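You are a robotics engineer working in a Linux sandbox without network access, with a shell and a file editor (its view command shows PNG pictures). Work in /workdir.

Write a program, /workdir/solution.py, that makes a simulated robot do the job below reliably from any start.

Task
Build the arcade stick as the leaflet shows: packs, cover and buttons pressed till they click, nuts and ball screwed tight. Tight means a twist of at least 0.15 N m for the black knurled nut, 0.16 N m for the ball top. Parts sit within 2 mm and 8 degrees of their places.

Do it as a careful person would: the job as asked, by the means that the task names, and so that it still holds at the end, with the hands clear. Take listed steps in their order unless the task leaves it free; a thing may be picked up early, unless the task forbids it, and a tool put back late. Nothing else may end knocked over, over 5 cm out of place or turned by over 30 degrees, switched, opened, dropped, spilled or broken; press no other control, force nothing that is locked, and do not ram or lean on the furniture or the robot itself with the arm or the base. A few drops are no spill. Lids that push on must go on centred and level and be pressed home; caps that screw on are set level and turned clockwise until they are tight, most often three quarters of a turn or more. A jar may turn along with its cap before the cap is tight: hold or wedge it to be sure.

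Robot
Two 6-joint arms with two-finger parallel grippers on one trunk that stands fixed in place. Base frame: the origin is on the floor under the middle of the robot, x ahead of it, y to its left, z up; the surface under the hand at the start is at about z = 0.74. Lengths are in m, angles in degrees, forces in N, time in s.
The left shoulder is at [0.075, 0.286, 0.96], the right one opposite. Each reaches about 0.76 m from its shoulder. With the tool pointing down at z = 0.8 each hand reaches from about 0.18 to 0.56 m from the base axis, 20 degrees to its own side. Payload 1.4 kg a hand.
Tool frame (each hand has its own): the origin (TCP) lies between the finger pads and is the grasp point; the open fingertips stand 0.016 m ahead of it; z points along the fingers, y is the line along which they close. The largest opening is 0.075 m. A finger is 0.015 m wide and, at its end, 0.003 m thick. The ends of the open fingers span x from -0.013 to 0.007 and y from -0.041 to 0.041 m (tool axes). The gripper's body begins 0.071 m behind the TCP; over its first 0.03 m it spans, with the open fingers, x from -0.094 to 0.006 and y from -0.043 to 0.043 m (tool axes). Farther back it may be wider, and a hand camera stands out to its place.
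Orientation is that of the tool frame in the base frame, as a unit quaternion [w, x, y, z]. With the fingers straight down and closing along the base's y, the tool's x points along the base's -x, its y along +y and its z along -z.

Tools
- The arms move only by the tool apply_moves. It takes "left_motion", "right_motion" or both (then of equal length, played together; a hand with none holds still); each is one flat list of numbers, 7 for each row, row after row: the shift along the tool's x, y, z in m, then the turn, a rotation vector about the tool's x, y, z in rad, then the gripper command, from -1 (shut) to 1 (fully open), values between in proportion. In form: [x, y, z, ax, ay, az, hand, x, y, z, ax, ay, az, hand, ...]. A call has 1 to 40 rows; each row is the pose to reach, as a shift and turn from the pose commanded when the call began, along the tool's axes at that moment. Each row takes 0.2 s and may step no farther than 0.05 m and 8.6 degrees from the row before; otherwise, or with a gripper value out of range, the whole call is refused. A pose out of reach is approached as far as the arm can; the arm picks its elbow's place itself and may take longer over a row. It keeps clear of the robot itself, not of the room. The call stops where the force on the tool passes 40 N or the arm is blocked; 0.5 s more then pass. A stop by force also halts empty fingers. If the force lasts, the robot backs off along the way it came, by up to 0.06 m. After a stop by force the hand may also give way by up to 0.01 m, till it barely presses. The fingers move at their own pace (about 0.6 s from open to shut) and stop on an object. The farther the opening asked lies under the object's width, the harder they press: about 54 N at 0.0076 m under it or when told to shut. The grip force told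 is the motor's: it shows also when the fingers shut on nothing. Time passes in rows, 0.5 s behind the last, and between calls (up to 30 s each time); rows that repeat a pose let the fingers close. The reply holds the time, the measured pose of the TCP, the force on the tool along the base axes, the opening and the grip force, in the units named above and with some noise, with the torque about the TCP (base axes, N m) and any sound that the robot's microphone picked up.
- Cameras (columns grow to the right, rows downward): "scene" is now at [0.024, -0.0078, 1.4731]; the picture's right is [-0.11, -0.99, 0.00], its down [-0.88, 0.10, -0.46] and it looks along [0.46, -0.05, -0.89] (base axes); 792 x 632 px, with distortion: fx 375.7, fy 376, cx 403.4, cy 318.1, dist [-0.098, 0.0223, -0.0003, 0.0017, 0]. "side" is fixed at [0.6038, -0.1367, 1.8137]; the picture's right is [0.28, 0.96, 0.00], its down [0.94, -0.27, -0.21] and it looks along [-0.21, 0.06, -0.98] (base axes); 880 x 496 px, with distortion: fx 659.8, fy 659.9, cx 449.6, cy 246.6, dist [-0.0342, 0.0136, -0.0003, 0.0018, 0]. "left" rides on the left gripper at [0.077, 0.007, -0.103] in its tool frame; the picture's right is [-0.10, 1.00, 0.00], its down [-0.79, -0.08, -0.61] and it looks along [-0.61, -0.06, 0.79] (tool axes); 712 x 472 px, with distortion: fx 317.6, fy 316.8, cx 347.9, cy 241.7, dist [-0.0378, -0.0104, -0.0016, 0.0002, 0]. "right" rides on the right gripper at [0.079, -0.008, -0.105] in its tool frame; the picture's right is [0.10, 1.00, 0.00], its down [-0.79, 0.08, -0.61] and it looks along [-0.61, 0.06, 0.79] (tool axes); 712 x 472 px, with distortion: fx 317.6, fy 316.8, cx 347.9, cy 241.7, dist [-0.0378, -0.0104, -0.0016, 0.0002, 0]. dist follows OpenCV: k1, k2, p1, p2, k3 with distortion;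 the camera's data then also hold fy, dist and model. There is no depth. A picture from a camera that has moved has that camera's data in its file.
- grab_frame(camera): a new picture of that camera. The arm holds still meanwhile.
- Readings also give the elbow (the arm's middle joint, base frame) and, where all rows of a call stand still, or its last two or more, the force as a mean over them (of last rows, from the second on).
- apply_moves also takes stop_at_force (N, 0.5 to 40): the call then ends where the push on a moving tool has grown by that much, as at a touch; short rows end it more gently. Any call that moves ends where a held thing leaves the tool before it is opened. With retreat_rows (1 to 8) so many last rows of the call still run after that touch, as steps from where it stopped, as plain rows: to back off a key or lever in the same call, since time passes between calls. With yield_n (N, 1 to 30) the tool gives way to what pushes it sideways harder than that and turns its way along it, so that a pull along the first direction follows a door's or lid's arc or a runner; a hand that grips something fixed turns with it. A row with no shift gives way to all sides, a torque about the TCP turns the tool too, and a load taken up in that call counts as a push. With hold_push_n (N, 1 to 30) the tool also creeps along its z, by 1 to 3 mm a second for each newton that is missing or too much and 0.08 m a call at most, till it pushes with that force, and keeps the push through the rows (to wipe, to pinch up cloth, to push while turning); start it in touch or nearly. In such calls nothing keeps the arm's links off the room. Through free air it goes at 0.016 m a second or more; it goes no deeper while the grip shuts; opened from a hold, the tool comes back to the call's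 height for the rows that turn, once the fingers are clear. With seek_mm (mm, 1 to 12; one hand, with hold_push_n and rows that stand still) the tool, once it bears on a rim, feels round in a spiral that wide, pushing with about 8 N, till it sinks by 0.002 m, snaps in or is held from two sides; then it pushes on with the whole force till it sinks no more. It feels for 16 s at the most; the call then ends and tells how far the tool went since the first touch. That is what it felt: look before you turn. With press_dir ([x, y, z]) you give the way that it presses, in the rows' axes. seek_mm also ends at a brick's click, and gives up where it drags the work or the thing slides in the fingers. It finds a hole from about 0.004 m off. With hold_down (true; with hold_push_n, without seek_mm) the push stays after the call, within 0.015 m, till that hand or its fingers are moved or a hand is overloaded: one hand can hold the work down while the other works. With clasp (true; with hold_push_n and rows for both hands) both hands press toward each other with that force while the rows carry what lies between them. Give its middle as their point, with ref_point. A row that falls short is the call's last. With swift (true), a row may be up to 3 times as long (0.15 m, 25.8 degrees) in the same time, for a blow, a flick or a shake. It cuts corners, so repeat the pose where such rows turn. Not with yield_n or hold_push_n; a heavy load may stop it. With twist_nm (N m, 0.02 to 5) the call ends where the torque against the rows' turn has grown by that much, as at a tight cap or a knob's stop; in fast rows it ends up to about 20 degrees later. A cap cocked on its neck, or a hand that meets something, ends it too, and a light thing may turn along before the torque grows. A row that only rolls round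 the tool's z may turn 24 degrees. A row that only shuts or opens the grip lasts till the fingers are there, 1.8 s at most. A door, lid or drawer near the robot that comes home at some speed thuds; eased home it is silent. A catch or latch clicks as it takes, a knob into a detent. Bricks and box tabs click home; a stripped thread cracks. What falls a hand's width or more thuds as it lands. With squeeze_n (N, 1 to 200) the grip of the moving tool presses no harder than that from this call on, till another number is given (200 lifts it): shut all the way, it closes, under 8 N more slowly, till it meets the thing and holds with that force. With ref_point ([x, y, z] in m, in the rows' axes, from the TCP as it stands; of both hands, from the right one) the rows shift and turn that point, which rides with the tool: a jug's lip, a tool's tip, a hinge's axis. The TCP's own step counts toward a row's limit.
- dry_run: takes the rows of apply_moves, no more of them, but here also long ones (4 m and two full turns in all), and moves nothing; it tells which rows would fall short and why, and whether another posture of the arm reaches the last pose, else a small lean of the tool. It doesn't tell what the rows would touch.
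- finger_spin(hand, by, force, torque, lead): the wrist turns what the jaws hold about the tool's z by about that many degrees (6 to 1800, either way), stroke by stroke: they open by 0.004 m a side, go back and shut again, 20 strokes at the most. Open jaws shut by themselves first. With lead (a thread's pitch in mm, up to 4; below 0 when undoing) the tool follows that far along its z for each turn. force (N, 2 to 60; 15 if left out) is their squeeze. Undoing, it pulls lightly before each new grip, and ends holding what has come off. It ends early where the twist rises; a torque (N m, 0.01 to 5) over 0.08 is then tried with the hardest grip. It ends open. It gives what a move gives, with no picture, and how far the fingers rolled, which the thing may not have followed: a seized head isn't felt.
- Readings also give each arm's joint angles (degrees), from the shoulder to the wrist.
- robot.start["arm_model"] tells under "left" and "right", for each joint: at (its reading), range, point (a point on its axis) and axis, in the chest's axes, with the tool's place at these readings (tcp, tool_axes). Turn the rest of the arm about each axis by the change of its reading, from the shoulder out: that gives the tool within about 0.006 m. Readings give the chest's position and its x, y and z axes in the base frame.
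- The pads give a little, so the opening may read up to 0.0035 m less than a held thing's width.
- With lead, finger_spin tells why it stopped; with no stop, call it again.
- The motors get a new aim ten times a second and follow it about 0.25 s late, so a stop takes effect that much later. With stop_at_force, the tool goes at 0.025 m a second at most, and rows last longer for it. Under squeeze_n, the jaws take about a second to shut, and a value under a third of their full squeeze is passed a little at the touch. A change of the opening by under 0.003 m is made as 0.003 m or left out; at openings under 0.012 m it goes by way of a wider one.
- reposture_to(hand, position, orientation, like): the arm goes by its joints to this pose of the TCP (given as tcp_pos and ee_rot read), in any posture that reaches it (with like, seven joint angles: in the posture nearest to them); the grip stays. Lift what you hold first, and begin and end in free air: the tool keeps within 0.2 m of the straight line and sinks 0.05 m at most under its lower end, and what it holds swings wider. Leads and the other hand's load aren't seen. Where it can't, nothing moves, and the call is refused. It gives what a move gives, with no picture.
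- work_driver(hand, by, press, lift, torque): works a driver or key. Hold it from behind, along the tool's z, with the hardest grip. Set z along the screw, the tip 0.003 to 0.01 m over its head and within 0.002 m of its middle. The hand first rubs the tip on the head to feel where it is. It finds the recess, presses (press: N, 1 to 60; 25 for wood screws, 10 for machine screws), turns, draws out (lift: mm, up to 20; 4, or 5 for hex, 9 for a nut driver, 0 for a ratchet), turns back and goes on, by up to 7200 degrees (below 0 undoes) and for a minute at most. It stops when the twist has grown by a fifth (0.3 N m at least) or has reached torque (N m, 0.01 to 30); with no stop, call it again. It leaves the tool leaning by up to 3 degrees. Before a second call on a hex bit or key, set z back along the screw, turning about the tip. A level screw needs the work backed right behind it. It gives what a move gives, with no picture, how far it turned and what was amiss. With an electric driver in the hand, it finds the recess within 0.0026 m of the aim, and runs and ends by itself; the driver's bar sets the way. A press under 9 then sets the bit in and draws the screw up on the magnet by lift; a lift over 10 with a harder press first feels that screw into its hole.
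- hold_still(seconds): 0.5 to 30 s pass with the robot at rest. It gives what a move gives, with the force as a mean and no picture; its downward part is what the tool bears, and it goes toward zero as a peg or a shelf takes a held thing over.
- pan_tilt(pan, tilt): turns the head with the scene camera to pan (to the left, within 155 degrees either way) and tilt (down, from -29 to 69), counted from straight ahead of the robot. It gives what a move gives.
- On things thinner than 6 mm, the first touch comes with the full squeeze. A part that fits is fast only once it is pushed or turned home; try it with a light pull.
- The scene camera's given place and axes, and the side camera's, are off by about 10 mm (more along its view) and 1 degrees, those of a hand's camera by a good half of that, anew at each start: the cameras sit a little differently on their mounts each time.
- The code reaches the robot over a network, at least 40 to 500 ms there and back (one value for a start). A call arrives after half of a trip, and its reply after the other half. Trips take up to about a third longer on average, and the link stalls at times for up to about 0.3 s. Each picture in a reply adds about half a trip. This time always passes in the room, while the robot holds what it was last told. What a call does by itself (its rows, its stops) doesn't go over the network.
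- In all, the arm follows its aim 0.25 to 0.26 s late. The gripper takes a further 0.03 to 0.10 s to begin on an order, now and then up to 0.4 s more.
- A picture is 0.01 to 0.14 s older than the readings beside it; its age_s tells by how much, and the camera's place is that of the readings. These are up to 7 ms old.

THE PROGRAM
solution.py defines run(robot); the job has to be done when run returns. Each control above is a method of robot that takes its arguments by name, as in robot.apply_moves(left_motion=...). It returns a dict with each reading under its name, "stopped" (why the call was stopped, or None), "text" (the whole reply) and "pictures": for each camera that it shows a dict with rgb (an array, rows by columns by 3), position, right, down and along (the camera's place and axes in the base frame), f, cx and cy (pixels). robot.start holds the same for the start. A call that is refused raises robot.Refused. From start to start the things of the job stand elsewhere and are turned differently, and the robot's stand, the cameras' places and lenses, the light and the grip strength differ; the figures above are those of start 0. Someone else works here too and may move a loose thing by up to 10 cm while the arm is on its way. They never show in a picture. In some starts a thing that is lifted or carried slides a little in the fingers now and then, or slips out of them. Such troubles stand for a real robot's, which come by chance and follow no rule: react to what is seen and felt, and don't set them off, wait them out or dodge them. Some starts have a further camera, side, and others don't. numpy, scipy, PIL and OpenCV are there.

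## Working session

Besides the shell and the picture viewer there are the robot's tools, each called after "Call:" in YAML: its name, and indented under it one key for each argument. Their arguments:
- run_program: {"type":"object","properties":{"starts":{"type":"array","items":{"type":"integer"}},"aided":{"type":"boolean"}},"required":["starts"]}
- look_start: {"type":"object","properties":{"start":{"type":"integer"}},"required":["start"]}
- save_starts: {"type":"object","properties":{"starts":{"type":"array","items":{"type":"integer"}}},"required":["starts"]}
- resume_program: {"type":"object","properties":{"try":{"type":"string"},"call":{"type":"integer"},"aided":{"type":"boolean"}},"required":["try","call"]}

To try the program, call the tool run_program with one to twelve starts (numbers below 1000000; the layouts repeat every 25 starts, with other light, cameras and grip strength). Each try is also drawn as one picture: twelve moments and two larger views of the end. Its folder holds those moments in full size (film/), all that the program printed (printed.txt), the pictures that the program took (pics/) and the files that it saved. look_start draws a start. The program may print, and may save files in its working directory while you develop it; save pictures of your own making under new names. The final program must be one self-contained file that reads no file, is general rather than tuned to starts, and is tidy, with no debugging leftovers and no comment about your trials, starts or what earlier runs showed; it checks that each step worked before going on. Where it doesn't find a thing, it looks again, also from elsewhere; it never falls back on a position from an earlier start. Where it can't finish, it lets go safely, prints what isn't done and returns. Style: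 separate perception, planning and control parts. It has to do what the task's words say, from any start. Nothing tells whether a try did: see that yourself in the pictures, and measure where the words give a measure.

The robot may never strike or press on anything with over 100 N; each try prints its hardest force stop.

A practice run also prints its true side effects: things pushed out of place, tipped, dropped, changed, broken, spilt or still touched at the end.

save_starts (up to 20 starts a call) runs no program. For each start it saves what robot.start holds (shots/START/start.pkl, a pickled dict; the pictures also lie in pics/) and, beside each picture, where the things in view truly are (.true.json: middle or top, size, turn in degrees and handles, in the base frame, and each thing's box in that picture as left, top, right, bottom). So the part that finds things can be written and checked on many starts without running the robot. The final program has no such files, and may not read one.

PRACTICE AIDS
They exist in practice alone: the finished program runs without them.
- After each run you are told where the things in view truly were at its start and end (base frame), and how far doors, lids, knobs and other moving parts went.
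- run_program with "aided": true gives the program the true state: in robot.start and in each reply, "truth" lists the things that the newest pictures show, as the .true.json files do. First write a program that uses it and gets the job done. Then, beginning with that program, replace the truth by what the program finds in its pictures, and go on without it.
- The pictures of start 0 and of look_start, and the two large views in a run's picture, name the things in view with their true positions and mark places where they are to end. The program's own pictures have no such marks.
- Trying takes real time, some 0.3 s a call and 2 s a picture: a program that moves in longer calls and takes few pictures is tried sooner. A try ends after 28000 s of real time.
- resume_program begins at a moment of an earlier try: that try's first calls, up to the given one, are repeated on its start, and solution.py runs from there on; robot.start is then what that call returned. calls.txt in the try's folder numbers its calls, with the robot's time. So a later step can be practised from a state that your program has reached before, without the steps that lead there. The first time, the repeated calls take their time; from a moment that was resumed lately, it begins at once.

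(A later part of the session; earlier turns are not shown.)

```bash
cd /workdir; wc -l src/*.py; cat src/h_parts.py
```

```text
   141 src/a_geometry.py
    74 src/b_arm.py
   145 src/c_shapes.py
   225 src/d_things.py
   209 src/e_pictures.py
   149 src/f_calibration.py
   152 src/g_world.py
   395 src/h_parts.py
   392 src/i_planning.py
   345 src/j_control.py
   189 src/k_scout.py
   229 src/l_job.py
  2645 total
# ======================================================================================================================
# Perception: the parts
# ======================================================================================================================

CELL, RING, SEARCH_REACH = 2 * MM, 4 * MM, 20 * MM
PLAINLY_THERE, STILL_THERE, CLOSE_CALL = 0.75, 0.5, 0.08
GLOSS_ALLOWANCES = {NUT: (0.1, 0.5), SLEEVE: (0.1, 0.5), WASHER: (0.25, 0.5), COVER: (0.25, 0), BUTTONS["white"]: (0.15, 0.8)}
HUES = dict(red=(5, 2.3), orange=(36, 2.2), yellow=(55, 2.2), green=(130, 1.35), blue=(-144, 1.3), purple=(-86, 0.65))
HUE_CIRCLE = np.exp(2j * np.pi * np.arange(3) / 3) * np.sqrt(2 / 3)


def likeness(colour, departure):
    """How well departures from the bare surface's colour (as logarithms) suit a part of this colour, from 0 to 1."""
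    brightness, chroma = departure.mean(-1), departure @ HUE_CIRCLE
    if colour in HUES:
        hue, strength = HUES[colour]
        off_hue = np.angle(chroma * np.exp(-1j * hue * DEG), deg=True)
        return np.clip(2.5 * abs(chroma) / strength - 0.5, 0, 1) * np.exp(-(off_hue / 15) ** 4)
    shade = dict(white=brightness / 0.5, black=-brightness / 1.6 - 0.15, grey=brightness / 0.3)[colour]
    return np.clip(shade, 0, 1) * np.clip(2 - abs(chroma) / 0.25, 0, 1)


def blurred(image, weights, width):
    """A weighted mean over a neighbourhood that is `width` cells wide."""
    weights = weights.astype(np.float32)[..., None]
    stack = np.dstack([image.reshape(weights.shape[:2] + (-1,)) * weights, weights]).astype(np.float32)
    coarse = max(1, int(width / 2))
    small = cv2.GaussianBlur(cv2.resize(stack, None, fx=1 / coarse, fy=1 / coarse, interpolation=cv2.INTER_AREA), (0, 0), width / coarse)
    stack = cv2.resize(small, stack.shape[1::-1])
    return (stack[..., :-1] / (stack[..., -1:] + 1e-4)).reshape(image.shape)


class Overview:
    """A picture as seen from above: how each cell of the bench departs from the colour of the bare surface there."""

    def __init__(self, world, picture):
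        self.world, self.picture = world, picture
        xs, ys = (np.arange(low - 0.03, high + 0.03, CELL) for low, high in TABLE_AREA.T)
        cells = grid(xs, ys, [0.0]).reshape(len(xs), len(ys), 3)
        case, mat, table = world.inside_case(carry(world.bench, cells)), inside_by(MAT_AREA, cells), inside_by(TABLE_AREA, cells)
        self.corner = cells[0, 0].copy()
        cells[case < 0, 2] = MAT_TOP - CASE_TOP
        self.places = carry(world.bench, cells)
        self.pixels = picture.project(self.places)
        uprights = [carry(thing.frame, piece.corners) for thing in world.uprights() for piece in thing.shape.pieces]
        self.shown = np.where(case < 0, picture.is_free(self.pixels, picture.without(uprights, 1)),
                              picture.is_free(self.pixels, picture.without(uprights[1:], 1)))
        self.plain = self.shown & ((case < 0) | picture.is_free(self.pixels, picture.without(world.dark_marks(), 2)))
        self.plain &= (abs(case) > 3 * MM) & (abs(mat + 1 * MM) > 3 * MM) & (table > 3 * MM)
        colours = np.log(sample(picture.light, self.pixels) + DARK_NOISE)
        self.ground = np.zeros_like(colours)
        for surface in (case > 0, (case <= 0) & (mat > 0), mat <= 0):
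            bare = self.plain & surface
            if bare.any():
                usual = np.median(colours[bare], 0)
                ground = usual
                for tolerance in (1.0, 0.6, 0.35):
                    ground = usual + blurred(colours - usual, bare & (norm(colours - ground) < tolerance), 14)
                self.ground[surface] = ground[surface]
        self.departure = colours - self.ground

    def usable(self, kind):
        return (self.shown if kind.colour in HUES else self.plain).astype(np.uint8)

    def spots(self, kind, free, count):
        """The pixels and places at which the bench looks most like this kind of part."""
        usable = self.usable(kind) & self.picture.is_free(self.pixels, free)
        like, width = likeness(kind.colour, self.departure), 0.6 * np.ptp(kind.shape.corners, axis=0)[:2].min() / 2 / CELL
        response = blurred(like * usable, 0.4 + 0.6 * usable, width) - 0.8 * blurred(like, usable, 3 * width)
        peaks = np.argwhere((response >= cv2.dilate(response, np.ones((7, 7)))) & (response > 0.06))
        found = []
        for place in self.places[tuple(peaks[np.argsort(-response[tuple(peaks.T)])].T)]:
            if len(found) < count and all(norm(place - other) > 1.3 * kind.shape.radius for other in found):
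                found.append(place)
        return found


def oddness(frame):
    return np.interp(frame[2, 2], (-0.8, -0.5, 0.98, 1), (0.08, 0.04, 0.04, 0))


class Patch:
    """A finer look at an overview round one spot, for matching silhouettes against the colour of a kind of part."""

    def __init__(self, overview, kind, free, spot, reach):
        self.world, self.picture, self.view = overview.world, overview.picture, (overview.picture, free)
        self.kind, self.spot = kind, spot
        self.cell = 1 * MM if kind.shape.radius < 0.04 else 2 * MM
        self.half = int((1.5 * kind.shape.radius + reach + 2 * RING) / self.cell)
        self.reach, steps = int(reach / self.cell), np.arange(-self.half, self.half + 1) * self.cell
        places = spot + grid(steps, steps, [0.0]).reshape(len(steps), len(steps), 3)
        pixels, cells = self.picture.project(places), ((self.world.on_bench(places) - overview.corner) / CELL)[..., 1::-1]
        departure = np.log(sample(self.picture.light, pixels) + DARK_NOISE) - sample(overview.ground, cells, cv2.INTER_NEAREST)
        self.usable = (self.picture.is_free(pixels, free) & self.picture.is_free(cells, overview.usable(kind))).astype(np.float32)
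        self.like = np.max([likeness(colour, departure) for colour in (kind.colour, kind.label) if colour], 0).astype(np.float32) * self.usable

    def flattened(self, points):
        """Where the lines of sight through points meet the level of the spot."""
        eye = self.picture.eye
        return eye + (points - eye) * ((self.spot[2] - eye[2]) / (points[..., 2:] - eye[2]))

    def lifted(self, place, z):
        eye = self.picture.eye
        return eye + (place - eye) * (z - eye[2]) / (place[2] - eye[2])

    def scores(self, frame, reach):
        """By how much the colour suits the part better inside its silhouette than round it, for each shift."""
        half = self.half - reach
        inside = np.zeros((2 * half + 1,) * 2, np.uint8)
        for piece in self.kind.shape.pieces:
            cells = (self.flattened(carry(frame, piece.corners)) - self.spot)[:, 1::-1] / self.cell + half
            middle = cells.mean(0)
            outline = cv2.convexHull(np.round((cells - 0.4 * unit(cells - middle)) * 16).astype(np.int32))
            cv2.fillConvexPoly(inside, outline, 1, shift=4)
        ring = cv2.dilate(inside, cv2.getStructuringElement(cv2.MORPH_ELLIPSE, (2 * int(RING / self.cell) + 1,) * 2)) - inside
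        means = [cv2.matchTemplate(self.like, mask, cv2.TM_CCORR)
                 / np.maximum(cv2.matchTemplate(self.usable, mask, cv2.TM_CCORR), least * mask.sum() + 1)
                 for mask, least in ((inside.astype(np.float32), 0.75), (ring.astype(np.float32), 0.4))]
        return means[0] - means[1]

    def match(self, attitude):
        """The best score of the part in this attitude, and its pose."""
        height = self.world.resting(self.kind, attitude, self.spot)[2, 3]
        scores = self.scores(pose(attitude[:3, :3], self.lifted(self.spot, height)), self.reach)
        place = self.spot + np.r_[np.subtract(np.unravel_index(scores.argmax(), scores.shape), self.reach), 0] * self.cell
        height = self.world.resting(self.kind, attitude, self.lifted(place, height))[2, 3]
        return scores.max(), pose(attitude[:3, :3], self.lifted(place, height))

    def score(self, frame):
        middle = self.reach
        offset = (self.flattened(place_of(frame)) - self.spot) / self.cell
        row, column = np.clip(np.round(offset[:2]), -middle, middle).astype(int)
        return self.scores(moved(frame, self.lifted(self.spot - np.array([row, column, 0]) * self.cell, frame[2, 3])
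                                 - self.lifted(self.spot, frame[2, 3])), middle)[middle + row, middle + column]

    def backing(self, frame):
        """What the silhouette adds to the evidence of the edges. Gloss may take it away, and the cover's misleads."""
        allowance, weight = GLOSS_ALLOWANCES.get(self.kind, (0, 1))
        return allowance + weight * max(self.score(frame), 0)

    def matches(self):
        """Scores and poses, best first."""
        attitudes = likely_attitudes(self.world, self.kind, self.lifted(self.spot, self.spot[2] + 5 * MM))
        found = [(score - oddness(frame), frame) for score, frame in map(self.match, attitudes)]
        return sorted(found, key=lambda item: -item[0])


def levelled(kind, frame):
    """The attitude in which the part can rest that is nearest to the given one."""
    up, ups = frame[2, :3], (np.array(kind.rests)[:, None] @ kind.spins)[..., 2, :3].reshape(-1, 3)
    nearest = ups[(ups @ up).argmax()]
    if kind.is_round:
        nearest = np.r_[unit(up[:2] + 1e-9) * norm(nearest[:2]), nearest[2]]
    return pose((swing_onto(swing(frame, nearest), Z) @ frame)[:3, :3], place_of(frame))


def likely_attitudes(world, kind, point):
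    """The ways in which a part may lie at a point; at the mat's edge it may lean outward."""
    yaws = turn(Z, np.arange(0, 360, 15))
    groups = [yaws[:round(kind.period / 15) if abs(rest[2, 2]) > 0.99 else 24] @ rest for rest in kind.rests]
    if world.at_mat_edge(kind, point) and kind.shape.radius < 0.04:
        local = world.on_bench(point)
        insides = np.r_[local[:2] - MAT_AREA[0], MAT_AREA[1] - local[:2]]
        hinge = swing(world.bench, np.array([-Y, X, Y, -X])[insides.argmin()])
        groups += [turn(hinge, tilt) @ groups[0] for tilt in ((15, 30, 45) if kind.is_round else (18,))]
    return np.concatenate(groups[:1] if kind is BALL else groups)


def centred(kind, picture, free, frame, reach):
    """The pose, at the same height, at which the part's edges lie best on those of the picture."""
    _, shifted = best_shift(kind.shape, picture, free, frame, reach / picture.pixel_size(place_of(frame)))
    return pose(frame[:3, :3], picture.on_level(picture.project(place_of(shifted)), frame[2, 3])[0])


def distinct(kind, scored, count):
    """The best-scoring poses that differ in attitude."""
    chosen = []
    for _, frame in sorted(scored, key=lambda item: -item[0]):
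        if len(chosen) < count and all(kind.turn_between(frame, other) > 18 for other in chosen):
            chosen.append(frame)
    return chosen


def drafted(patch, frame):
    """The score and the pose of a part that is fitted to one view, free to lean."""
    fit = fit_pose(patch.kind.shape, [patch.view], frame, belief((10, 10, 3), (12, 12, 20)), reaches=(6, 3, 2))
    return scrutiny(patch.kind.shape, *patch.view, fit.frame) + patch.backing(fit.frame), fit.frame


def drafts_by_silhouette(patch):
    """Scores and poses that begin from where the colours suit the part."""
    kind = patch.kind
    matches = [(score + (frame[2, 2] > 0.999 and kind.is_round), frame) for score, frame in patch.matches()]
    best = sorted(score for score, _ in matches)[-2:][0]
    return [drafted(patch, centred(kind, *patch.view, frame, 3 * MM if best > 0.45 else SEARCH_REACH))
            for frame in distinct(kind, [match for match in matches if match[0] > best - 0.25], 32)]


def drafts_by_outline(patch, point):
    """Scores and poses that begin from where the edges suit the part. Gloss and shade spoil a colourless silhouette."""
    world, kind = patch.world, patch.kind
    if kind is WASHER and norm(point - world.washer_place) < 0.025:
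        point = world.washer_place
    attitudes = likely_attitudes(world, kind, point)
    if world.at_mat_edge(kind, point):
        attitudes = np.concatenate([attitudes, turn(Z, np.arange(0, 360, 45)) @ turn(Y, 22)])
    return [drafted(patch, centred(kind, *patch.view, world.resting(kind, attitude, point), SEARCH_REACH)) for attitude in attitudes]


def drafts_by_top(kind, picture, free, frame, reach):
    """Scores and poses at which a box's top, level with that at `frame`, lies on edges. A glossy box shows little else."""
    corner = kind.shape.corners.max(0)
    sides, inner, half = np.round(corner[:2] / MM).astype(int), int(reach / MM), int((norm(corner) + reach) / MM)
    steps, near = np.arange(-half, half + 1) * MM, slice(half - inner, half + inner + 1)
    pixels = picture.project(place_of(frame) + grid(steps, steps, corner[2:]).reshape(len(steps), len(steps), 3))
    view, drafts = np.dstack([sample(np.log(picture.light.mean(-1) + DARK_NOISE), pixels), picture.is_free(pixels, free)]), []

    def on_two_sides(grey, shown, apart, length):
        change = abs(cv2.blur(np.roll(grey, 1, 0) - np.roll(grey, -1, 0), (9, 1)))
        edges = cv2.blur(np.where(shown > 0.99, clearness(cv2.dilate(change, np.ones((3, 1)))), 0.3), (2 * length, 1))
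        return (np.roll(edges, apart, 0) + np.roll(edges, -apart, 0))[near, near]

    for yaw in np.arange(0, 180, 1.5):
        grey, shown = cv2.split(cv2.warpAffine(view, cv2.getRotationMatrix2D((half, half), -yaw, 1), view.shape[:2]))
        scores = on_two_sides(grey, shown, *sides) + on_two_sides(grey.T, shown.T, *sides[::-1]).T
        offset = np.subtract(np.unravel_index(scores.argmax(), scores.shape), inner) * MM
        drafts.append((scores.max(), pose(place=place_of(frame)) @ turn(Z, yaw) @ shift(*offset)))
    return drafts


def ways_to_rest(world, kind, frame, views):
    """A part fitted as lying flat and, where that differs, as leaning on something; each with how unlikely that is."""
    flat = world.resting(kind, frame if kind is BALL else levelled(kind, frame), place_of(frame))
    turns = (0.01, 0.01) if kind is BALL else ((1, 1, 25), (15, 15, 25))
    flat = fit_pose(kind.shape, views, flat, belief((10, 10, 0.5), turns[0])).frame
    leaning = fit_pose(kind.shape, views, frame, belief((10, 10, 3), turns[1])).frame
    yield flat, oddness(flat)
    if angle_between(leaning[2, :3], flat[2, :3]) > 7 or abs(leaning[2, 3] - flat[2, 3]) > 4.5 * MM:
        yield leaning, oddness(flat) + (0.03 if world.at_mat_edge(kind, place_of(leaning)) else 0.12)


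def drafts_near(overview, view, part):
    """The likeliest poses near a part's supposed place, each with the patch of its kind, for all that may lie there."""
    world, point, drafts = overview.world, place_of(part.frame), []
    spot = overview.picture.on_level(overview.picture.project(point), world.floor(point))[0]
    for kind in world.lookalikes(part.kind):
        patch = Patch(overview, kind, view[1], spot, SEARCH_REACH)
        if kind is COVER:
            scored = drafts_by_top(kind, *view, world.resting(kind, UPRIGHT, point), 3 * SEARCH_REACH)
        else:
            scored = drafts_by_outline(patch, point) if kind in (NUT, WASHER, SLEEVE) else drafts_by_silhouette(patch)
        drafts += [(patch, frame) for frame in distinct(kind, scored, 8 if kind is NUT else 3)]
    return drafts


@dataclass
class Verdict:
    """How plainly the last view shows a part, and the other poses that suit the views nearly as well."""
    score: float
    kind: Kind
    frame: np.ndarray
    rivals: list


def recognise(drafts, views):
    """Chooses the draft that suits the views best. Each view may be a little off."""
    found = []
    for patch, draft in drafts:
        for frame, handicap in ways_to_rest(patch.world, patch.kind, draft, views):
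            eased = [fit_pose(patch.kind.shape, [view], frame, belief((2, 2, 0.7), 1), reaches=(4, 3, 2)).frame for view in views]
            scores = [scrutiny(patch.kind.shape, *view, own) for view, own in zip(views, eased)]
            scores[-1] += patch.backing(eased[-1])
            found.append((np.mean(scores) - handicap, scores[-1], patch.kind, eased[-1]))
    best, score, kind, frame = max(found, key=lambda item: item[0])
    rivals = [other for rank, _, other_kind, other in found if rank > best - CLOSE_CALL
              and (other_kind is not kind or kind is not BALL and kind.turn_between(frame, other) > 25)]
    return Verdict(score, kind, frame, rivals)


def identify(overview, part):
    """Brings a loose part up to date from a close view; tells whether it is there. Earlier views count unless it has moved."""
    world, picture = overview.world, overview.picture
    views = [(picture, picture.without(world.hulls(but=part, unchecked=False)))]
    drafts = drafts_near(overview, views[0], part)
    verdict = recognise(drafts, views)
    if part.views:
        drafts += [(drafts[0][0], frame) for frame in [part.frame] + part.rivals]
        known = recognise([draft for draft in drafts if gap(draft[1], part.frame)[0] < 12 * MM], part.views[-3:] + views)
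        if known.score > STILL_THERE and (known.score > verdict.score - 0.4 or gap(verdict.frame, known.frame)[0] < 5 * MM):
            verdict, views = known, part.views[-3:] + views
    score, kind, frame = verdict.score, verdict.kind, verdict.frame
    say("identify", part.kind.name, "->", kind.name, "views", len(views), "rivals", len(verdict.rivals), "score %.2f" % score, "tilt %.0f" % angle_between(axis_of(frame), Z), "slant %.0f" % angle_between(picture.eye - place_of(frame), Z), offset_of(frame, part.frame)[:3] / MM, place_of(frame) / MM)  # dev
    note("fit", number=picture.number, kind=kind.name, frame=frame, score=score, views=len(views), before=part.frame, was=part.kind.name, had=len(part.views))  # dev
    part.support = score
    if len(views) == 1 and score < PLAINLY_THERE:
        part.views = []
        return False
    if kind is BALL and part.kind is BALL:
        frame = pose(part.frame[:3, :3], place_of(frame))
    part.kind, part.frame, part.views, part.rivals = kind, frame, views, verdict.rivals
    for other in world.parts_at(place_of(frame)):
        if other.state == "loose" and not other.views:
            world.parts.remove(other)
    if kind is BALL:
        find_bore(part, *views[-1], 2 * MM)
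    return True


def shows_well(picture, part, target):
    """Whether a close view of one part is also good for another."""
    place = place_of(part.frame)
    return (gap(part.frame, target.frame)[0] < 0.12 and angle_between(picture.eye - place, Z) < 50
            and picture.is_free(picture.project(place + 0.02 * np.c_[circle(8), np.zeros(8)])).all())


def find_parts(world, picture, wanted, least_score):
    """Looks for the wanted kinds of part, plainest first, wherever no part is known to be; adds them to the world."""
    overview = Overview(world, picture)
    for kinds in SEARCH_ORDER:
        missing = [kind for kind in wanted if kind in kinds]
        if not missing:
            continue
        free = picture.without(world.hulls(), 1)
        spots = overview.spots(missing[0], free, len(missing) + 4)
        best = {kind: [Patch(overview, kind, free, spot, 5 * MM + kind.shape.radius ** 2 / 0.11).matches()[0] for spot in spots]
                for kind in set(missing)}
        note("candidates", best={kind.name: value for kind, value in best.items()})  # dev
        scores = np.array([[-1 if world.is_blank(kind, place_of(frame)) else score for score, frame in best[kind]]
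                           for kind in missing])
        for row, column in zip(*linear_sum_assignment(-scores)):
            frame = best[missing[row]][column][1]
            if scores[row, column] > least_score and not world.parts_at(place_of(frame)):
                world.parts.append(Part(missing[row], frame, support=scores[row, column]))


def find_bore(part, picture, free, reach):
    """Turns the ball's frame to where its bore shows, or else to where it may yet be; tells whether it shows."""
    _, frame = best_shift(BALL.shape, picture, free, part.frame, reach / picture.pixel_size(place_of(part.frame)))
    frame = fit_pose(BALL.shape, [(picture, free)], frame, belief(5, 0.01)).frame
    directions = spread_directions(4000)
    first = unit(np.cross(directions, [0.48, 0.6, 0.64]))
    rings = directions[:, None] + np.multiply.outer([0.1, 0.28], circle(8) @ np.stack([first, np.cross(directions, first)], 1))
    pixels = picture.project(carry(frame, BALL_RADIUS * MM * unit(rings)))
    inside, outside = np.log(sample(picture.light, pixels) + DARK_NOISE)
    shown = angle_between(swing(frame, directions), picture.eye - place_of(frame)) < 60
    shown &= picture.is_free(pixels[1], free).all(-1) & (np.median(outside[..., 0] - outside[..., 1], -1) > 0.8)
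    darkness = shown * (np.quantile(outside[..., 0], 0.25, axis=-1) - inside[..., 0].mean(-1))
    seen, bore_at = darkness.max() > 0.45, -Z
    if seen:
        bore_at = unit(np.maximum(darkness - 0.6 * darkness.max(), 0) @ directions)
        part.unseen = directions[angle_between(directions, bore_at) < 10]
    else:
        for candidates in (part.unseen, spread_directions(500)):
            part.unseen = candidates[~shown[(candidates @ directions.T).argmax(1)]]
            if len(part.unseen) > 5:
                break
        if shown[0]:
            crowds = (part.unseen @ part.unseen.T > np.cos(25 * DEG)).sum(1)
            bore_at = part.unseen[(crowds * (3 - part.unseen[:, 2])).argmax()]
    rotation = swing_onto(-Z, bore_at)
    say("bore", seen, "%.2f" % darkness.max(), "shown", shown.sum(), "turned %.0f" % angle_between(-Z, bore_at), "tilt %.0f" % angle_between(swing(part.frame, bore_at), -Z), offset_of(frame, part.frame)[:3] / MM)  # dev
    note("bore", number=picture.number, frame=frame @ rotation, seen=seen, darkness=darkness.max())  # dev
    part.frame, part.unseen = part.frame @ rotation, part.unseen @ rotation[:3, :3]
    return seen


def fit_held(picture, kind, in_hand, surety):
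    """The pose in the tool's frame of a part between the fingers, and the best evidence that there has been for it.

    A part that has shown more plainly before is taken to have moved only where that fits much better.
    """
    tool, shape, views = picture.tool, kind.shape_over_case, [(picture, picture.free)]
    slack = belief((2, 0.4, 2), (1, 0.01 if kind is BALL else 3, 1), tool)
    stayed = fit_pose(shape, views, tool @ in_hand, belief(0.2, 0.2), reaches=(3, 2))
    eased, *slid = (fit_pose(shape, views, tool @ shift(*slide) @ in_hand, slack, reaches=(6, 4, 3, 2, 2))
                    for slide in np.array([(0, 0, 0), (0, 0, 5), (4, 0, 0), (-4, 0, 0)]) * MM)
    slipped = max(slid, key=lambda fit: fit.evidence)
    handicap = 0.15 if eased.evidence < surety - 0.1 else -0.03
    _, fit = max([(stayed.evidence, stayed), (eased.evidence - handicap, eased), (slipped.evidence - 0.15, slipped)],
                 key=lambda item: item[0])
    say("held", kind.name, "evidence %.2f %.2f %.2f" % (stayed.evidence, eased.evidence, slipped.evidence), "support %.2f" % fit.support, fit.count, offset_of(inverse(tool) @ fit.frame, in_hand) / PU)  # dev
    note("held", number=picture.number, kind=kind.name, frame=fit.frame, before=tool @ in_hand, evidence=fit.evidence)  # dev
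    return inverse(tool) @ fit.frame, max(surety, fit.evidence) if fit is stayed else fit.evidence


def height_on_seat(picture, part):
    """How far a mounted part shows above its seat; NaN if it doesn't show there."""
    fits = [fit_pose(part.kind.shape_over_case, [(picture, picture.free)], moved(part.frame, lift * Z), belief((0.7, 0.7, 3), 1.5))
            for lift in (0, 5 * MM)]
    fit = max(fits, key=lambda fit: fit.evidence)
    say("seated", part.kind.name, "evidence %.2f" % fit.evidence, "support %.2f" % fit.support, fit.count, offset_of(fit.frame, part.frame) / PU)  # dev
    note("seated", number=picture.number, kind=part.kind.name, frame=fit.frame, before=part.frame, evidence=fit.evidence)  # dev
    return offset_of(fit.frame, part.frame)[2] if fit.evidence > 0.45 else np.nan
```

```bash
cd /workdir; cat src/g_world.py
```

```text
# ======================================================================================================================
# What is known of the bench
# ======================================================================================================================

@dataclass(eq=False)
class Part:
    """A part is loose, held or mounted. `views` are the close views of it where it lies, and `rivals` other poses that
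    they allow; `unseen` are the directions in which a ball's bore may yet be; `turned` is how far it has been screwed."""
    kind: Kind
    frame: np.ndarray
    state: str = "loose"
    views: list = field(default_factory=list)
    rivals: list = field(default_factory=list)
    support: float = 0.0
    setbacks: int = 0
    turned: float = 0.0
    is_fast: bool = False
    unseen: np.ndarray = field(default_factory=lambda: spread_directions(500))


@dataclass
class Obstacle:
    """Surfaces are exactly known and may be approached closely; all else is better given room."""
    shape: Shape
    frame: np.ndarray
    margin: float = 1.5 * MM
    is_surface: bool = False

    def __post_init__(self):
        corners = carry(self.frame, self.shape.corners)
        self.low, self.high, self.inward = corners.min(0), corners.max(0), inverse(self.frame)


def inside_by(area, points):
    """How far points lie inside a rectangle; below zero outside it."""
    return np.minimum(points[..., :2] - area[0], area[1] - points[..., :2]).min(-1)


class World:
    """The bench is placed by where the case is first found. The case itself may get pushed about on it."""

    def __init__(self):
        self.bench, self.case, self.leaflet, self.washer_place = None, None, None, None
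        self.grounds, self.props, self.parts, self.blanks, self.missed_places, self.failed_grasps = [], [], [], [], [], []
        self.last_places, self.raised_hands = {}, {}

    def set_bench(self, case):
        self.bench, self.case, self.leaflet, stand = case, case, case @ LEAFLET_POSE, case @ STAND_POSE
        self.washer_place = place_of(stand) * [1, 1, 0] + WASHER_STAND_TOP * Z
        self.grounds = [Obstacle(MAT, case, 1 * MM, True), Obstacle(TABLE, case, 1 * MM, True), Obstacle(STAND_FOOT, stand)]
        self.props = [Obstacle(PEGS, case), Obstacle(CARD, case, 2 * MM), Obstacle(STAND_PIN, stand)]

    def move_case(self, case):
        say("CASE MOVED", offset_of(case, self.case) / PU, offset_of(case, self.bench) / PU)  # dev
        for part in self.parts:
            if part.state == "mounted":
                part.frame = case @ inverse(self.case) @ part.frame
        self.case = case

    def uprights(self):
        """What stands up from the bench, the case first."""
        if self.case is None:
            return []
        return [Obstacle(CASE_BODY, self.case, 1 * MM, True), Obstacle(CASE_STUDS, self.case),
                Obstacle(LEAFLET, self.leaflet, 5 * MM), *self.props]

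    def on_bench(self, points):
        return carry(inverse(self.bench), points)

    def inside_case(self, points):
        return inside_by(CASE_AREA, carry(inverse(self.case), points))

    def is_on_plate(self, point):
        """Whether a point lies over the plate of the mounted lever unit."""
        return (any(part.kind is LEVER and part.state == "mounted" for part in self.parts)
                and inside_by(PLATE_AREA, carry(inverse(self.case), point)) > 0)

    def dark_marks(self):
        """The outlines of what shows dark on the case."""
        outlines = [carry(self.case, level(outline, 0)) for outline in CASE_HOLES + CASE_RAILS + [CASE_STRIPE]]
        return [outline for outline in outlines if not self.is_on_plate(outline.mean(0))]

    def obstacles(self, hand=None, but=None):
        found = [Obstacle(part.kind.shape, part.frame) for part in self.parts if part is not but and part.state != "held"]
        for other in SIDES:
            if hand not in (None, other):
                found.append(Obstacle(PARKED_ARM, pose(place=shoulder_of(other)), 20 * MM))
                if other in self.raised_hands:
                    found.append(Obstacle(WHOLE_HAND, self.raised_hands[other], 12 * MM))
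        return self.grounds + self.uprights() + found

    def floor(self, point):
        """The height of what lies under a point."""
        if self.inside_case(point) > 0:
            return PLATE_TOP if self.is_on_plate(point) else CASE_TOP
        if norm((point - self.washer_place)[:2]) < 6 * MM:
            return WASHER_STAND_TOP
        return MAT_TOP if inside_by(MAT_AREA, self.on_bench(point)) > 0 else TABLE_TOP

    def resting(self, kind, attitude, point):
        """The pose of a part that is turned so and rests on what lies under the point."""
        return pose(attitude[:3, :3], np.r_[point[:2], self.floor(point) + kind.shape.depth(attitude)])

    def at_mat_edge(self, kind, point):
        return abs(inside_by(MAT_AREA, self.on_bench(point))) < kind.shape.radius + 8 * MM

    def views_needed(self, part):
        """One close view will do for a part that stands on a level place; one on its side is seen from all round."""
        if part.kind is not BALL and part.frame[2, 2] < 0.35:
            return 3
        return 2 if part.kind is BALL or part.frame[2, 2] < 0.998 or self.at_mat_edge(part.kind, place_of(part.frame)) else 1

    def stretches(self):
        """Places whose surroundings together cover the table, the far ones first."""
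        places = grid((0.19, 0.03, -0.13), np.linspace(0.4, -0.46, 6), [0.0]).reshape(3, 6, 3)
        places[1] = places[1, ::-1]
        return carry(self.bench, places.reshape(-1, 3))

    def loose_parts(self):
        return [part for part in self.parts if part.state == "loose"]

    def lose(self, part):
        self.parts = [other for other in self.parts if other is not part]
        self.last_places[part.kind] = place_of(part.frame)

    def forget_loose_parts(self):
        self.parts, self.blanks = [part for part in self.parts if part.state != "loose"], []

    def parts_at(self, point):
        return [part for part in self.parts
                if part.state != "held" and part.kind.shape.distance(carry(inverse(part.frame), point)) < 2 * MM]

    def is_blank(self, kind, point):
        """Whether a close look has shown that no such part is there."""
        return any(other is kind and norm(place - point) < 0.015 for other, place in self.blanks)

    def lacking(self, parts):
        """The kinds that the leaflet calls for beyond the given parts."""
        return list((Counter(step.kind for step in LEAFLET_STEPS) - Counter(part.kind for part in parts)).elements())

    def lookalikes(self, kind):
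        unmounted = self.lacking(part for part in self.parts if part.state == "mounted")
        return [kind] + [other for group in LOOKALIKES if kind in group for other in group
                         if other is not kind and other in unmounted]

    def hulls(self, but=None, unchecked=True, sunken=False):
        """The corners of each convex piece of the parts. Sunken pieces are those that a loose part may lie on."""
        return [hull for part in self.parts if part is not but and (unchecked or part.views or part.state != "loose")
                for hull in (carry(part.frame, piece.corners) for piece in part.kind.shape.pieces)
                if sunken or part.state != "mounted" or hull[:, 2].max() > PLATE_TOP + 0.5 * MM]
```

```bash
cd /workdir; cat src/k_scout.py src/l_job.py
```

```text
# ======================================================================================================================
# The job: finding the case and the parts
# ======================================================================================================================

HEAD_POSES = [(0, 58), (15, 52), (-15, 52), (0, 66)]
CLOSE_VIEW, WIDE_VIEW = 0.155, 0.26


class Crew:
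    """The two hands. One works while the other keeps out of its way."""

    def __init__(self, robot, world):
        self.hands = {name: Hand(robot, name, world) for name in SIDES}
        self.planners = {name: hand.planner for name, hand in self.hands.items()}

    def use(self, name):
        for other in self.hands.values():
            if other.name != name:
                other.park()
        return self.hands.get(name)

    def park(self):
        self.use(None)

    def recover(self):
        for hand in self.hands.values():
            if not hand.is_parked():
                hand.recover()

    def other(self, hand):
        return next(other for other in self.hands.values() if other is not hand)

    def holder(self):
        return next((hand for hand in self.hands.values() if hand.part is not None), None)

    def best(self, propose, what):
        """The hand that has the better proposal, and its pose."""
        choice = min((propose(hand) for hand in self.hands.values()), key=cost_of)
        if not np.isfinite(choice.cost):
            raise OutOfReach(f"no hand can {what}")
        return self.use(choice.hand), choice.tool


class Scout:
    """Keeps the world up to date: it takes pictures where they are needed."""

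    def __init__(self, robot, world, crew):
        self.robot, self.world, self.crew = robot, world, crew
        self.head_poses = itertools.cycle(HEAD_POSES)

    def scene_picture(self):
        """A picture of the whole bench, with its camera placed by the case. The first one tells where the case is."""
        self.crew.park()
        for pan, tilt in itertools.islice(self.head_poses, len(HEAD_POSES)):
            self.robot.pan_tilt(pan=pan, tilt=tilt)
            picture = Picture(self.robot.grab_frame(camera="scene")["pictures"]["scene"])
            guess = search_case(picture, picture.free, shift(0.475, 0, CASE_TOP), 0.25, range(-6, 7, 3))
            fit = fit_pose(CASE_FACE, [(picture, picture.free)], guess, belief(15, 1), reaches=(3, 2, 2))
            say("case", place_of(fit.frame) / MM, "support %.2f" % fit.support)  # dev
            if self.world.case is None and fit.support > 0.4:
                self.world.set_bench(standing(fit.frame))
                note("case", case=self.world.case)  # dev
            if self.world.case is not None and gap(fit.frame, self.world.case)[0] < 0.05:
                picture.camera = self.world.case @ inverse(fit.frame) @ picture.camera
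                self.world.leaflet = find_leaflet(picture, self.world.bench)
                note("scene", picture=picture)  # dev
                return picture
        raise Mishap("the case was not found")

    def find_parts_afresh(self):
        picture = self.scene_picture()
        self.world.forget_loose_parts()
        find_parts(self.world, picture, self.world.lacking(self.world.parts), 0.15)

    def survey(self):
        """Finds the case and the parts roughly, and calibrates each arm on the case."""
        self.find_parts_afresh()
        for name in SIDES:
            hand = self.crew.use(name)
            for posture in hand.planner.practice_views(hand.arm.joints, 6):
                hand.go_by_joints(posture)
                hand.look()
            if len(hand.calibration.sightings) < 4:
                raise Mishap(f"the {name} hand's camera did not find the case")

    def face(self, target, distance, slant, avoid=(), but=None):
        """Brings the camera of the handier hand to bear on a point."""
        hand, tool = self.crew.best(lambda hand: hand.planner.viewpoint(target, hand.arm.joints, distance, slant, Z, avoid, but),
                                    "look there")
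        hand.go(tool, FULL_OPENING)
        return hand

    def check_case(self):
        self.face(place_of(self.world.case), WIDE_VIEW, 15).look(case_in_doubt=True)

    def examine(self, picture, part):
        """Brings a loose part and its neighbours up to date from a close view; tells whether the part is there."""
        overview = Overview(self.world, picture)
        there = identify(overview, part)
        for other in self.world.loose_parts():
            if other is not part and not other.views and other in self.world.parts and shows_well(picture, other, part):
                if not identify(overview, other) and other.support < 0.4:
                    self.world.parts.remove(other)
        return there

    def is_still_there(self, picture, part):
        """Examines a part once more. Where one was missed before and then found again, it is just hard to see."""
        kind, place = part.kind, place_of(part.frame)
        there = self.examine(picture, part) or any(norm(place - other) < 4 * MM for other in self.world.missed_places)
        if not there:
            self.world.missed_places.append(place)
        return there and part.kind is kind

    def inspect(self, part):
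        """Looks at a loose part from close by, and again from elsewhere unless it plainly stands there."""
        part.views, eyes, misses = [], [], 0
        with suppress(OutOfReach):
            while misses < 3 and len(eyes) < 5 and part in self.world.parts:
                picture = self.face(place_of(part.frame), CLOSE_VIEW + part.kind.shape.radius, 28, eyes, part).look()
                eyes.append(picture.eye)
                if not self.examine(picture, part):
                    misses += 1
                elif not part.rivals and len(part.views) >= self.world.views_needed(part):
                    break
        if not part.views:
            self.world.blanks.append((part.kind, place_of(part.frame)))
            self.world.lose(part)

    def confirmed(self, kind, seat):
        """Inspects what seems to lie on the case, where it is in the way, and then what may be of this kind, till one is."""
        for part in self.world.loose_parts():
            if not part.views and self.world.inside_case(place_of(part.frame)) > 0:
                self.inspect(part)
        while True:
            candidates = [part for part in self.world.loose_parts()
                          if part.kind is kind or not part.views and part.kind in self.world.lookalikes(kind)]
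            if not candidates:
                return None
            part = min(candidates, key=lambda part: (part.kind is not kind, part.setbacks, gap(part.frame, seat)[0]))
            self.inspect(part)
            if part.views and part.kind is kind:
                return part

    def search_pictures(self, kind):
        """Pictures of where such a part was last, of the whole bench, and of each stretch of it from close by."""
        last_places = [self.world.last_places.pop(kind)] if kind in self.world.last_places else []
        yield from self.wide_views(last_places)
        yield self.scene_picture(), 0.15
        yield from self.wide_views(self.world.stretches())

    def wide_views(self, places):
        for place in places:
            with suppress(OutOfReach):
                yield self.face(np.r_[place[:2], self.world.floor(place)], WIDE_VIEW, 10).look(), 0.3

    def locate(self, kind, seat):
        """A loose part of this kind that has just been seen from close by. One that has got lost is looked for first."""
        part, pictures = None if kind in self.world.last_places else self.confirmed(kind, seat), self.search_pictures(kind)
        while part is None:
            picture, least_score = next(pictures, (None, None))
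            if picture is None:
                self.world.forget_loose_parts()
                raise Mishap(f"no {kind.name} was found")
            find_parts(self.world, picture, self.world.lacking(self.world.parts), least_score)
            part = self.confirmed(kind, seat)
        return part

    def show(self, hand):
        """Shows the held ball to the other hand's camera to find its bore; tells whether it was found."""
        viewer, part = self.crew.other(hand), hand.part
        for _ in range(3):
            showing = hand.planner.showing_pose(hand.in_hand, hand.arm.joints, hand.spheres())
            if showing.tool is None:
                break
            hand.go(showing.tool)
            part.frame, self.world.raised_hands[hand.name] = hand.load, hand.tool
            view = viewer.planner.viewpoint(place_of(part.frame), viewer.arm.joints, 0.2, 20, -axis_of(part.frame))
            if view.tool is None:
                break
            viewer.go(view.tool, FULL_OPENING)
            picture = viewer.look()
            in_front = [hull for hull in hand.hulls()
                        if norm(hull.mean(0) - picture.eye) < norm(place_of(part.frame) - picture.eye) - 8 * MM]
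            found = find_bore(part, picture, picture.without(in_front, 4), 10 * MM)
            hand.in_hand = pose((inverse(hand.tool) @ part.frame)[:3, :3], place_of(hand.in_hand))
            viewer.park()
            if found:
                return True
        return False


# ======================================================================================================================
# The job: building
# ======================================================================================================================

ATTEMPTS = 10
NUDGES = np.array([(1, 0, 0), (-1, 0, 0), (0, 1, 0), (0, -1, 0)]) * 0.8 * MM
SEATED_WITHIN = 2.5 * MM
LEAST_SURETY = 0.25


class Builder:
    def __init__(self, robot):
        self.robot, self.world = robot, World()
        self.crew = Crew(robot, self.world)
        self.scout = Scout(robot, self.world, self.crew)
        self.mounted, self.tries, self.nudges, self.is_upset = {}, Counter(), itertools.cycle(NUDGES), False

    def route(self, part, step):
        return Route(self.world, self.crew.planners, part, step)

    # Getting a part into the hand -------------------------------------------------------------------------------------

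    def take(self, part, route):
        """Hovers over the part and looks at it afresh till the grasp stands; gives the hand that took it, and the grasp."""
        kind, grasp = part.kind, route.grasp()
        for _ in range(4):
            if grasp is None:
                break
            hand = self.crew.use(grasp.hand)
            say("take", kind.name, grasp.hand, "cost %.1f" % grasp.cost, "lean %.0f" % angle_between(axis_of(grasp.tool), -Z), "width", grasp.width, "rough", grasp.is_rough)  # dev
            hand.approach(grasp.tool, HOVER, grasp.opening)
            planned, before = grasp, part.frame
            if not self.scout.is_still_there(hand.look(), part):
                raise Mishap(f"the {kind.name} is no longer where it was")
            grasp = planned.following(kind, before, part.frame) or route.grasp(favoured=planned)
            if grasp is not None and planned.is_like(grasp.hand, grasp.tool):
                self.world.failed_grasps.append(grasp)
                hand.pick(part, grasp)
                self.world.failed_grasps.clear()
                return hand, grasp
        part.setbacks += 1
        raise Mishap(f"no hand can take the {kind.name}")

    def set_down(self, hand, route):
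        choice = route.to_station(hand.name, inverse(hand.in_hand), hand.width)
        if not np.isfinite(choice.cost):
            choice = route.to_mat(hand.name, hand.spheres(hand.width + 2 * RELEASE_GAP))
        if not np.isfinite(choice.cost):
            raise Mishap(f"there is no room to set the {hand.part.kind.name} down")
        say("set down", place_of(choice.tool) / MM, "cost %.1f" % choice.cost, "lean %.0f" % angle_between(axis_of(choice.tool), -Z), "tilt %.0f" % angle_between(axis_of(choice.tool @ hand.in_hand), Z))  # dev
        hand.approach(choice.tool, 0.025)
        hand.glide(moved(choice.tool, -3 * MM * Z), step=4 * MM)
        hand.let_go("loose", hand.load)
        hand.rise()

    def empty_hands(self):
        hand = self.crew.holder()
        if hand is not None:
            self.crew.use(hand.name)
            self.set_down(hand, self.route(hand.part, next(step for step in LEAFLET_STEPS if step.kind is hand.part.kind)))

    def fetch(self, step):
        """Gets a part for the step into a hand that can put it on its seat, if need be by way of the mat."""
        for _ in range(5):
            part = self.scout.locate(step.kind, self.world.case @ step.seat)
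            route = self.route(part, step)
            hand, grasp = self.take(part, route)
            hand.check_hold()
            if not grasp.is_rough and (self.scout.show(hand) if step.kind is BALL else hand.surety > LEAST_SURETY):
                held = hand.name, inverse(hand.in_hand), hand.width
                cost = route.to_seat(*held).cost
                if cost < REGRASP_COST or cost < route.to_station(*held).cost:
                    return hand, route
            self.set_down(hand, route)
        raise Mishap(f"the {step.kind.name} could not be turned the right way")

    # Putting it on its seat -------------------------------------------------------------------------------------------

    def hover(self, hand, route, step):
        """Brings the part over its seat and sees how it sits in the fingers; gives the pose that it is to come down to."""
        for _ in range(3):
            choice = route.to_seat(hand.name, inverse(hand.in_hand), hand.width)
            if not np.isfinite(choice.cost):
                break
            frame = moved(choice.tool @ hand.in_hand, -step.let_go * Z)
            say("hover", "cost %.1f" % choice.cost, "lean %.0f" % angle_between(axis_of(choice.tool), -Z))  # dev
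            hand.approach(choice.tool, step.entry - step.let_go + 0.016)
            if hand.check_hold():
                return frame
        raise Mishap(f"the {step.kind.name} has slid in the fingers")

    def insert(self, hand, step, frame):
        """Lowers the held part into its seat; tells whether it went in."""
        fastening, heights, clicks = step.fastening, step.stages(), hand.arm.clicks
        for top, bottom in zip(heights, heights[1:]):
            hand.lower(frame, top, bottom)
            height = offset_of(hand.load, frame)[2]
            say("lowered", "to %.1f" % (bottom / MM), offset_of(hand.load, frame) / PU, hand.arm.reply[hand.name + "_wrist_force"])  # dev
            if height > bottom + 3.5 * MM:
                break
        if height > step.caught or not hand.has_width():
            return False
        if isinstance(fastening, Thread):
            hand.wind(hand.planner.first_stroke(hand.part, moved(frame, step.let_go * Z), hand.in_hand, hand.width + 2 * RELEASE_GAP))
            return hand.is_held_down()
        if isinstance(fastening, Snap) and fastening.while_held:
            hand.push(fastening.force, clicks)
            return hand.arm.clicks > clicks
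        return True

    def mount(self, step):
        hand, route = self.fetch(step)
        part, clicks = hand.part, hand.arm.clicks
        for nudge in (np.zeros(3), np.zeros(3), next(self.nudges)):
            frame = self.hover(hand, route, step)
            if self.insert(hand, step, moved(frame, nudge)):
                self.mounted[step], part.turned = part, 0.0
                hand.let_go("mounted", self.world.case @ step.seat)
                part.is_fast = isinstance(step.fastening, Snap) and hand.arm.clicks > clicks
                hand.rise(HOVER + step.entry / 2)
                return
            hand.rise(step.entry + 0.016 - offset_of(hand.load, frame)[2])
        raise Mishap(f"the {step.kind.name} did not go in")

    def unmount(self, step):
        part = self.mounted.pop(step)
        part.state, part.is_fast = "loose", False
        self.scout.inspect(part)

    # Making it fast ---------------------------------------------------------------------------------------------------

    def press(self, part, step):
        """Presses on the part with the shut fingertips till it clicks."""
        hand, tool = self.crew.best(lambda hand: hand.planner.pressing_pose(part, hand.arm.joints), f"press the {part.kind.name}")
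        clicks = hand.arm.clicks
        say("press", hand.name, "lean %.0f" % angle_between(axis_of(tool), -Z))  # dev
        hand.approach(tool, step.let_go + 12 * MM, 0)
        hand.glide(moved(tool, (step.let_go + 7 * MM) * Z), settle=True)
        hand.glide(moved(tool, (step.let_go - 9 * MM) * Z), step=4 * MM)
        hand.push(step.fastening.force, clicks)
        part.is_fast = hand.arm.clicks > clicks
        hand.rise()

    def screw(self, part, thread):
        """Turns the part down its thread, stroke by stroke, till it has withstood the twist again and again."""
        hand, tools = self.crew.best(lambda hand: hand.planner.best_stroke(part, thread), f"turn the {part.kind.name}")
        opening, stops = thread.width * MM + 2 * STROKE_GAP, 0
        say("screw", hand.name, "sweep", STROKE_STEP * (len(tools) - 1), "lean %.0f" % angle_between(axis_of(tools[0]), -Z))  # dev
        hand.approach(tools[0], 0.045, opening)
        hand.look()
        hand.come_down(tools[0], 0.025, opening)
        while not part.is_fast and part.turned < 2 * thread.length:
            angle, withstood = hand.stroke(tools, thread)
            part.turned, stops = part.turned + angle, stops + 1 if withstood else 0
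            part.is_fast = stops >= (2 if part.turned > 0.8 * thread.length else 5)
            watch(hand, part)  # dev
        hand.grip(opening)
        hand.rise(0.045)
        self.scout.check_case()

    def is_seated(self, part, within=SEATED_WITHIN):
        """Looks whether the part lies on its seat, and from elsewhere if that is not plain."""
        eyes = []
        for _ in range(3):
            picture = self.scout.face(place_of(part.frame), CLOSE_VIEW + 0.015, 45, eyes, part).look()
            eyes.append(picture.eye)
            if height_on_seat(picture, part) < within:
                return True
        return False

    # The steps --------------------------------------------------------------------------------------------------------

    def take_stock(self, step):
        """Finds out how things stand after a mishap."""
        self.empty_hands()
        self.scout.check_case()
        if step in self.mounted and not self.is_seated(self.mounted[step], step.caught):
            self.unmount(step)
        if self.tries[step] % 3 == 0:
            self.scout.find_parts_afresh()

    def carry_out(self, step):
        """Does one step of the leaflet, or what is left of it after a mishap."""
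        self.tries[step] += 1
        if self.tries[step] > 1:
            self.take_stock(step)
        if step not in self.mounted:
            self.mount(step)
        part = self.mounted[step]
        if isinstance(step.fastening, Thread):
            self.screw(part, step.fastening)
        for _ in range(2):
            if isinstance(step.fastening, Snap) and not part.is_fast:
                self.press(part, step)
        if not (part.is_fast if isinstance(step.fastening, Snap) else self.is_seated(part)):
            self.unmount(step)
            raise Mishap(f"the {part.kind.name} is not home on its seat")
        if step.fastening and not part.is_fast:
            print(f"not sure: the {part.kind.name} is down on its seat, but the fingers slip before it feels tight")

    def persist(self, action, *arguments):
        """Takes an action up again after each mishap; tells whether it got done."""
        for _ in range(ATTEMPTS):
            try:
                if self.is_upset:
                    self.is_upset = False
                    self.crew.recover()
                action(*arguments)
                return True
            except (Mishap, self.robot.Refused, ValueError) as mishap:
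                print(f"mishap: {mishap}")
                say("MISHAP", mishap, traceback.format_exc() if isinstance(mishap, ValueError) else "")  # dev
                self.is_upset = True
        return False

    def build(self):
        steps = list(LEAFLET_STEPS)
        if self.persist(self.scout.survey):
            while steps and self.persist(self.carry_out, steps[0]):
                steps.pop(0)
        self.persist(self.empty_hands)
        self.persist(self.crew.park)
        print("not done: " + ", ".join(step.kind.name for step in steps) if steps else "The arcade stick is built.")


def run(robot):
    Builder(robot).build()
```

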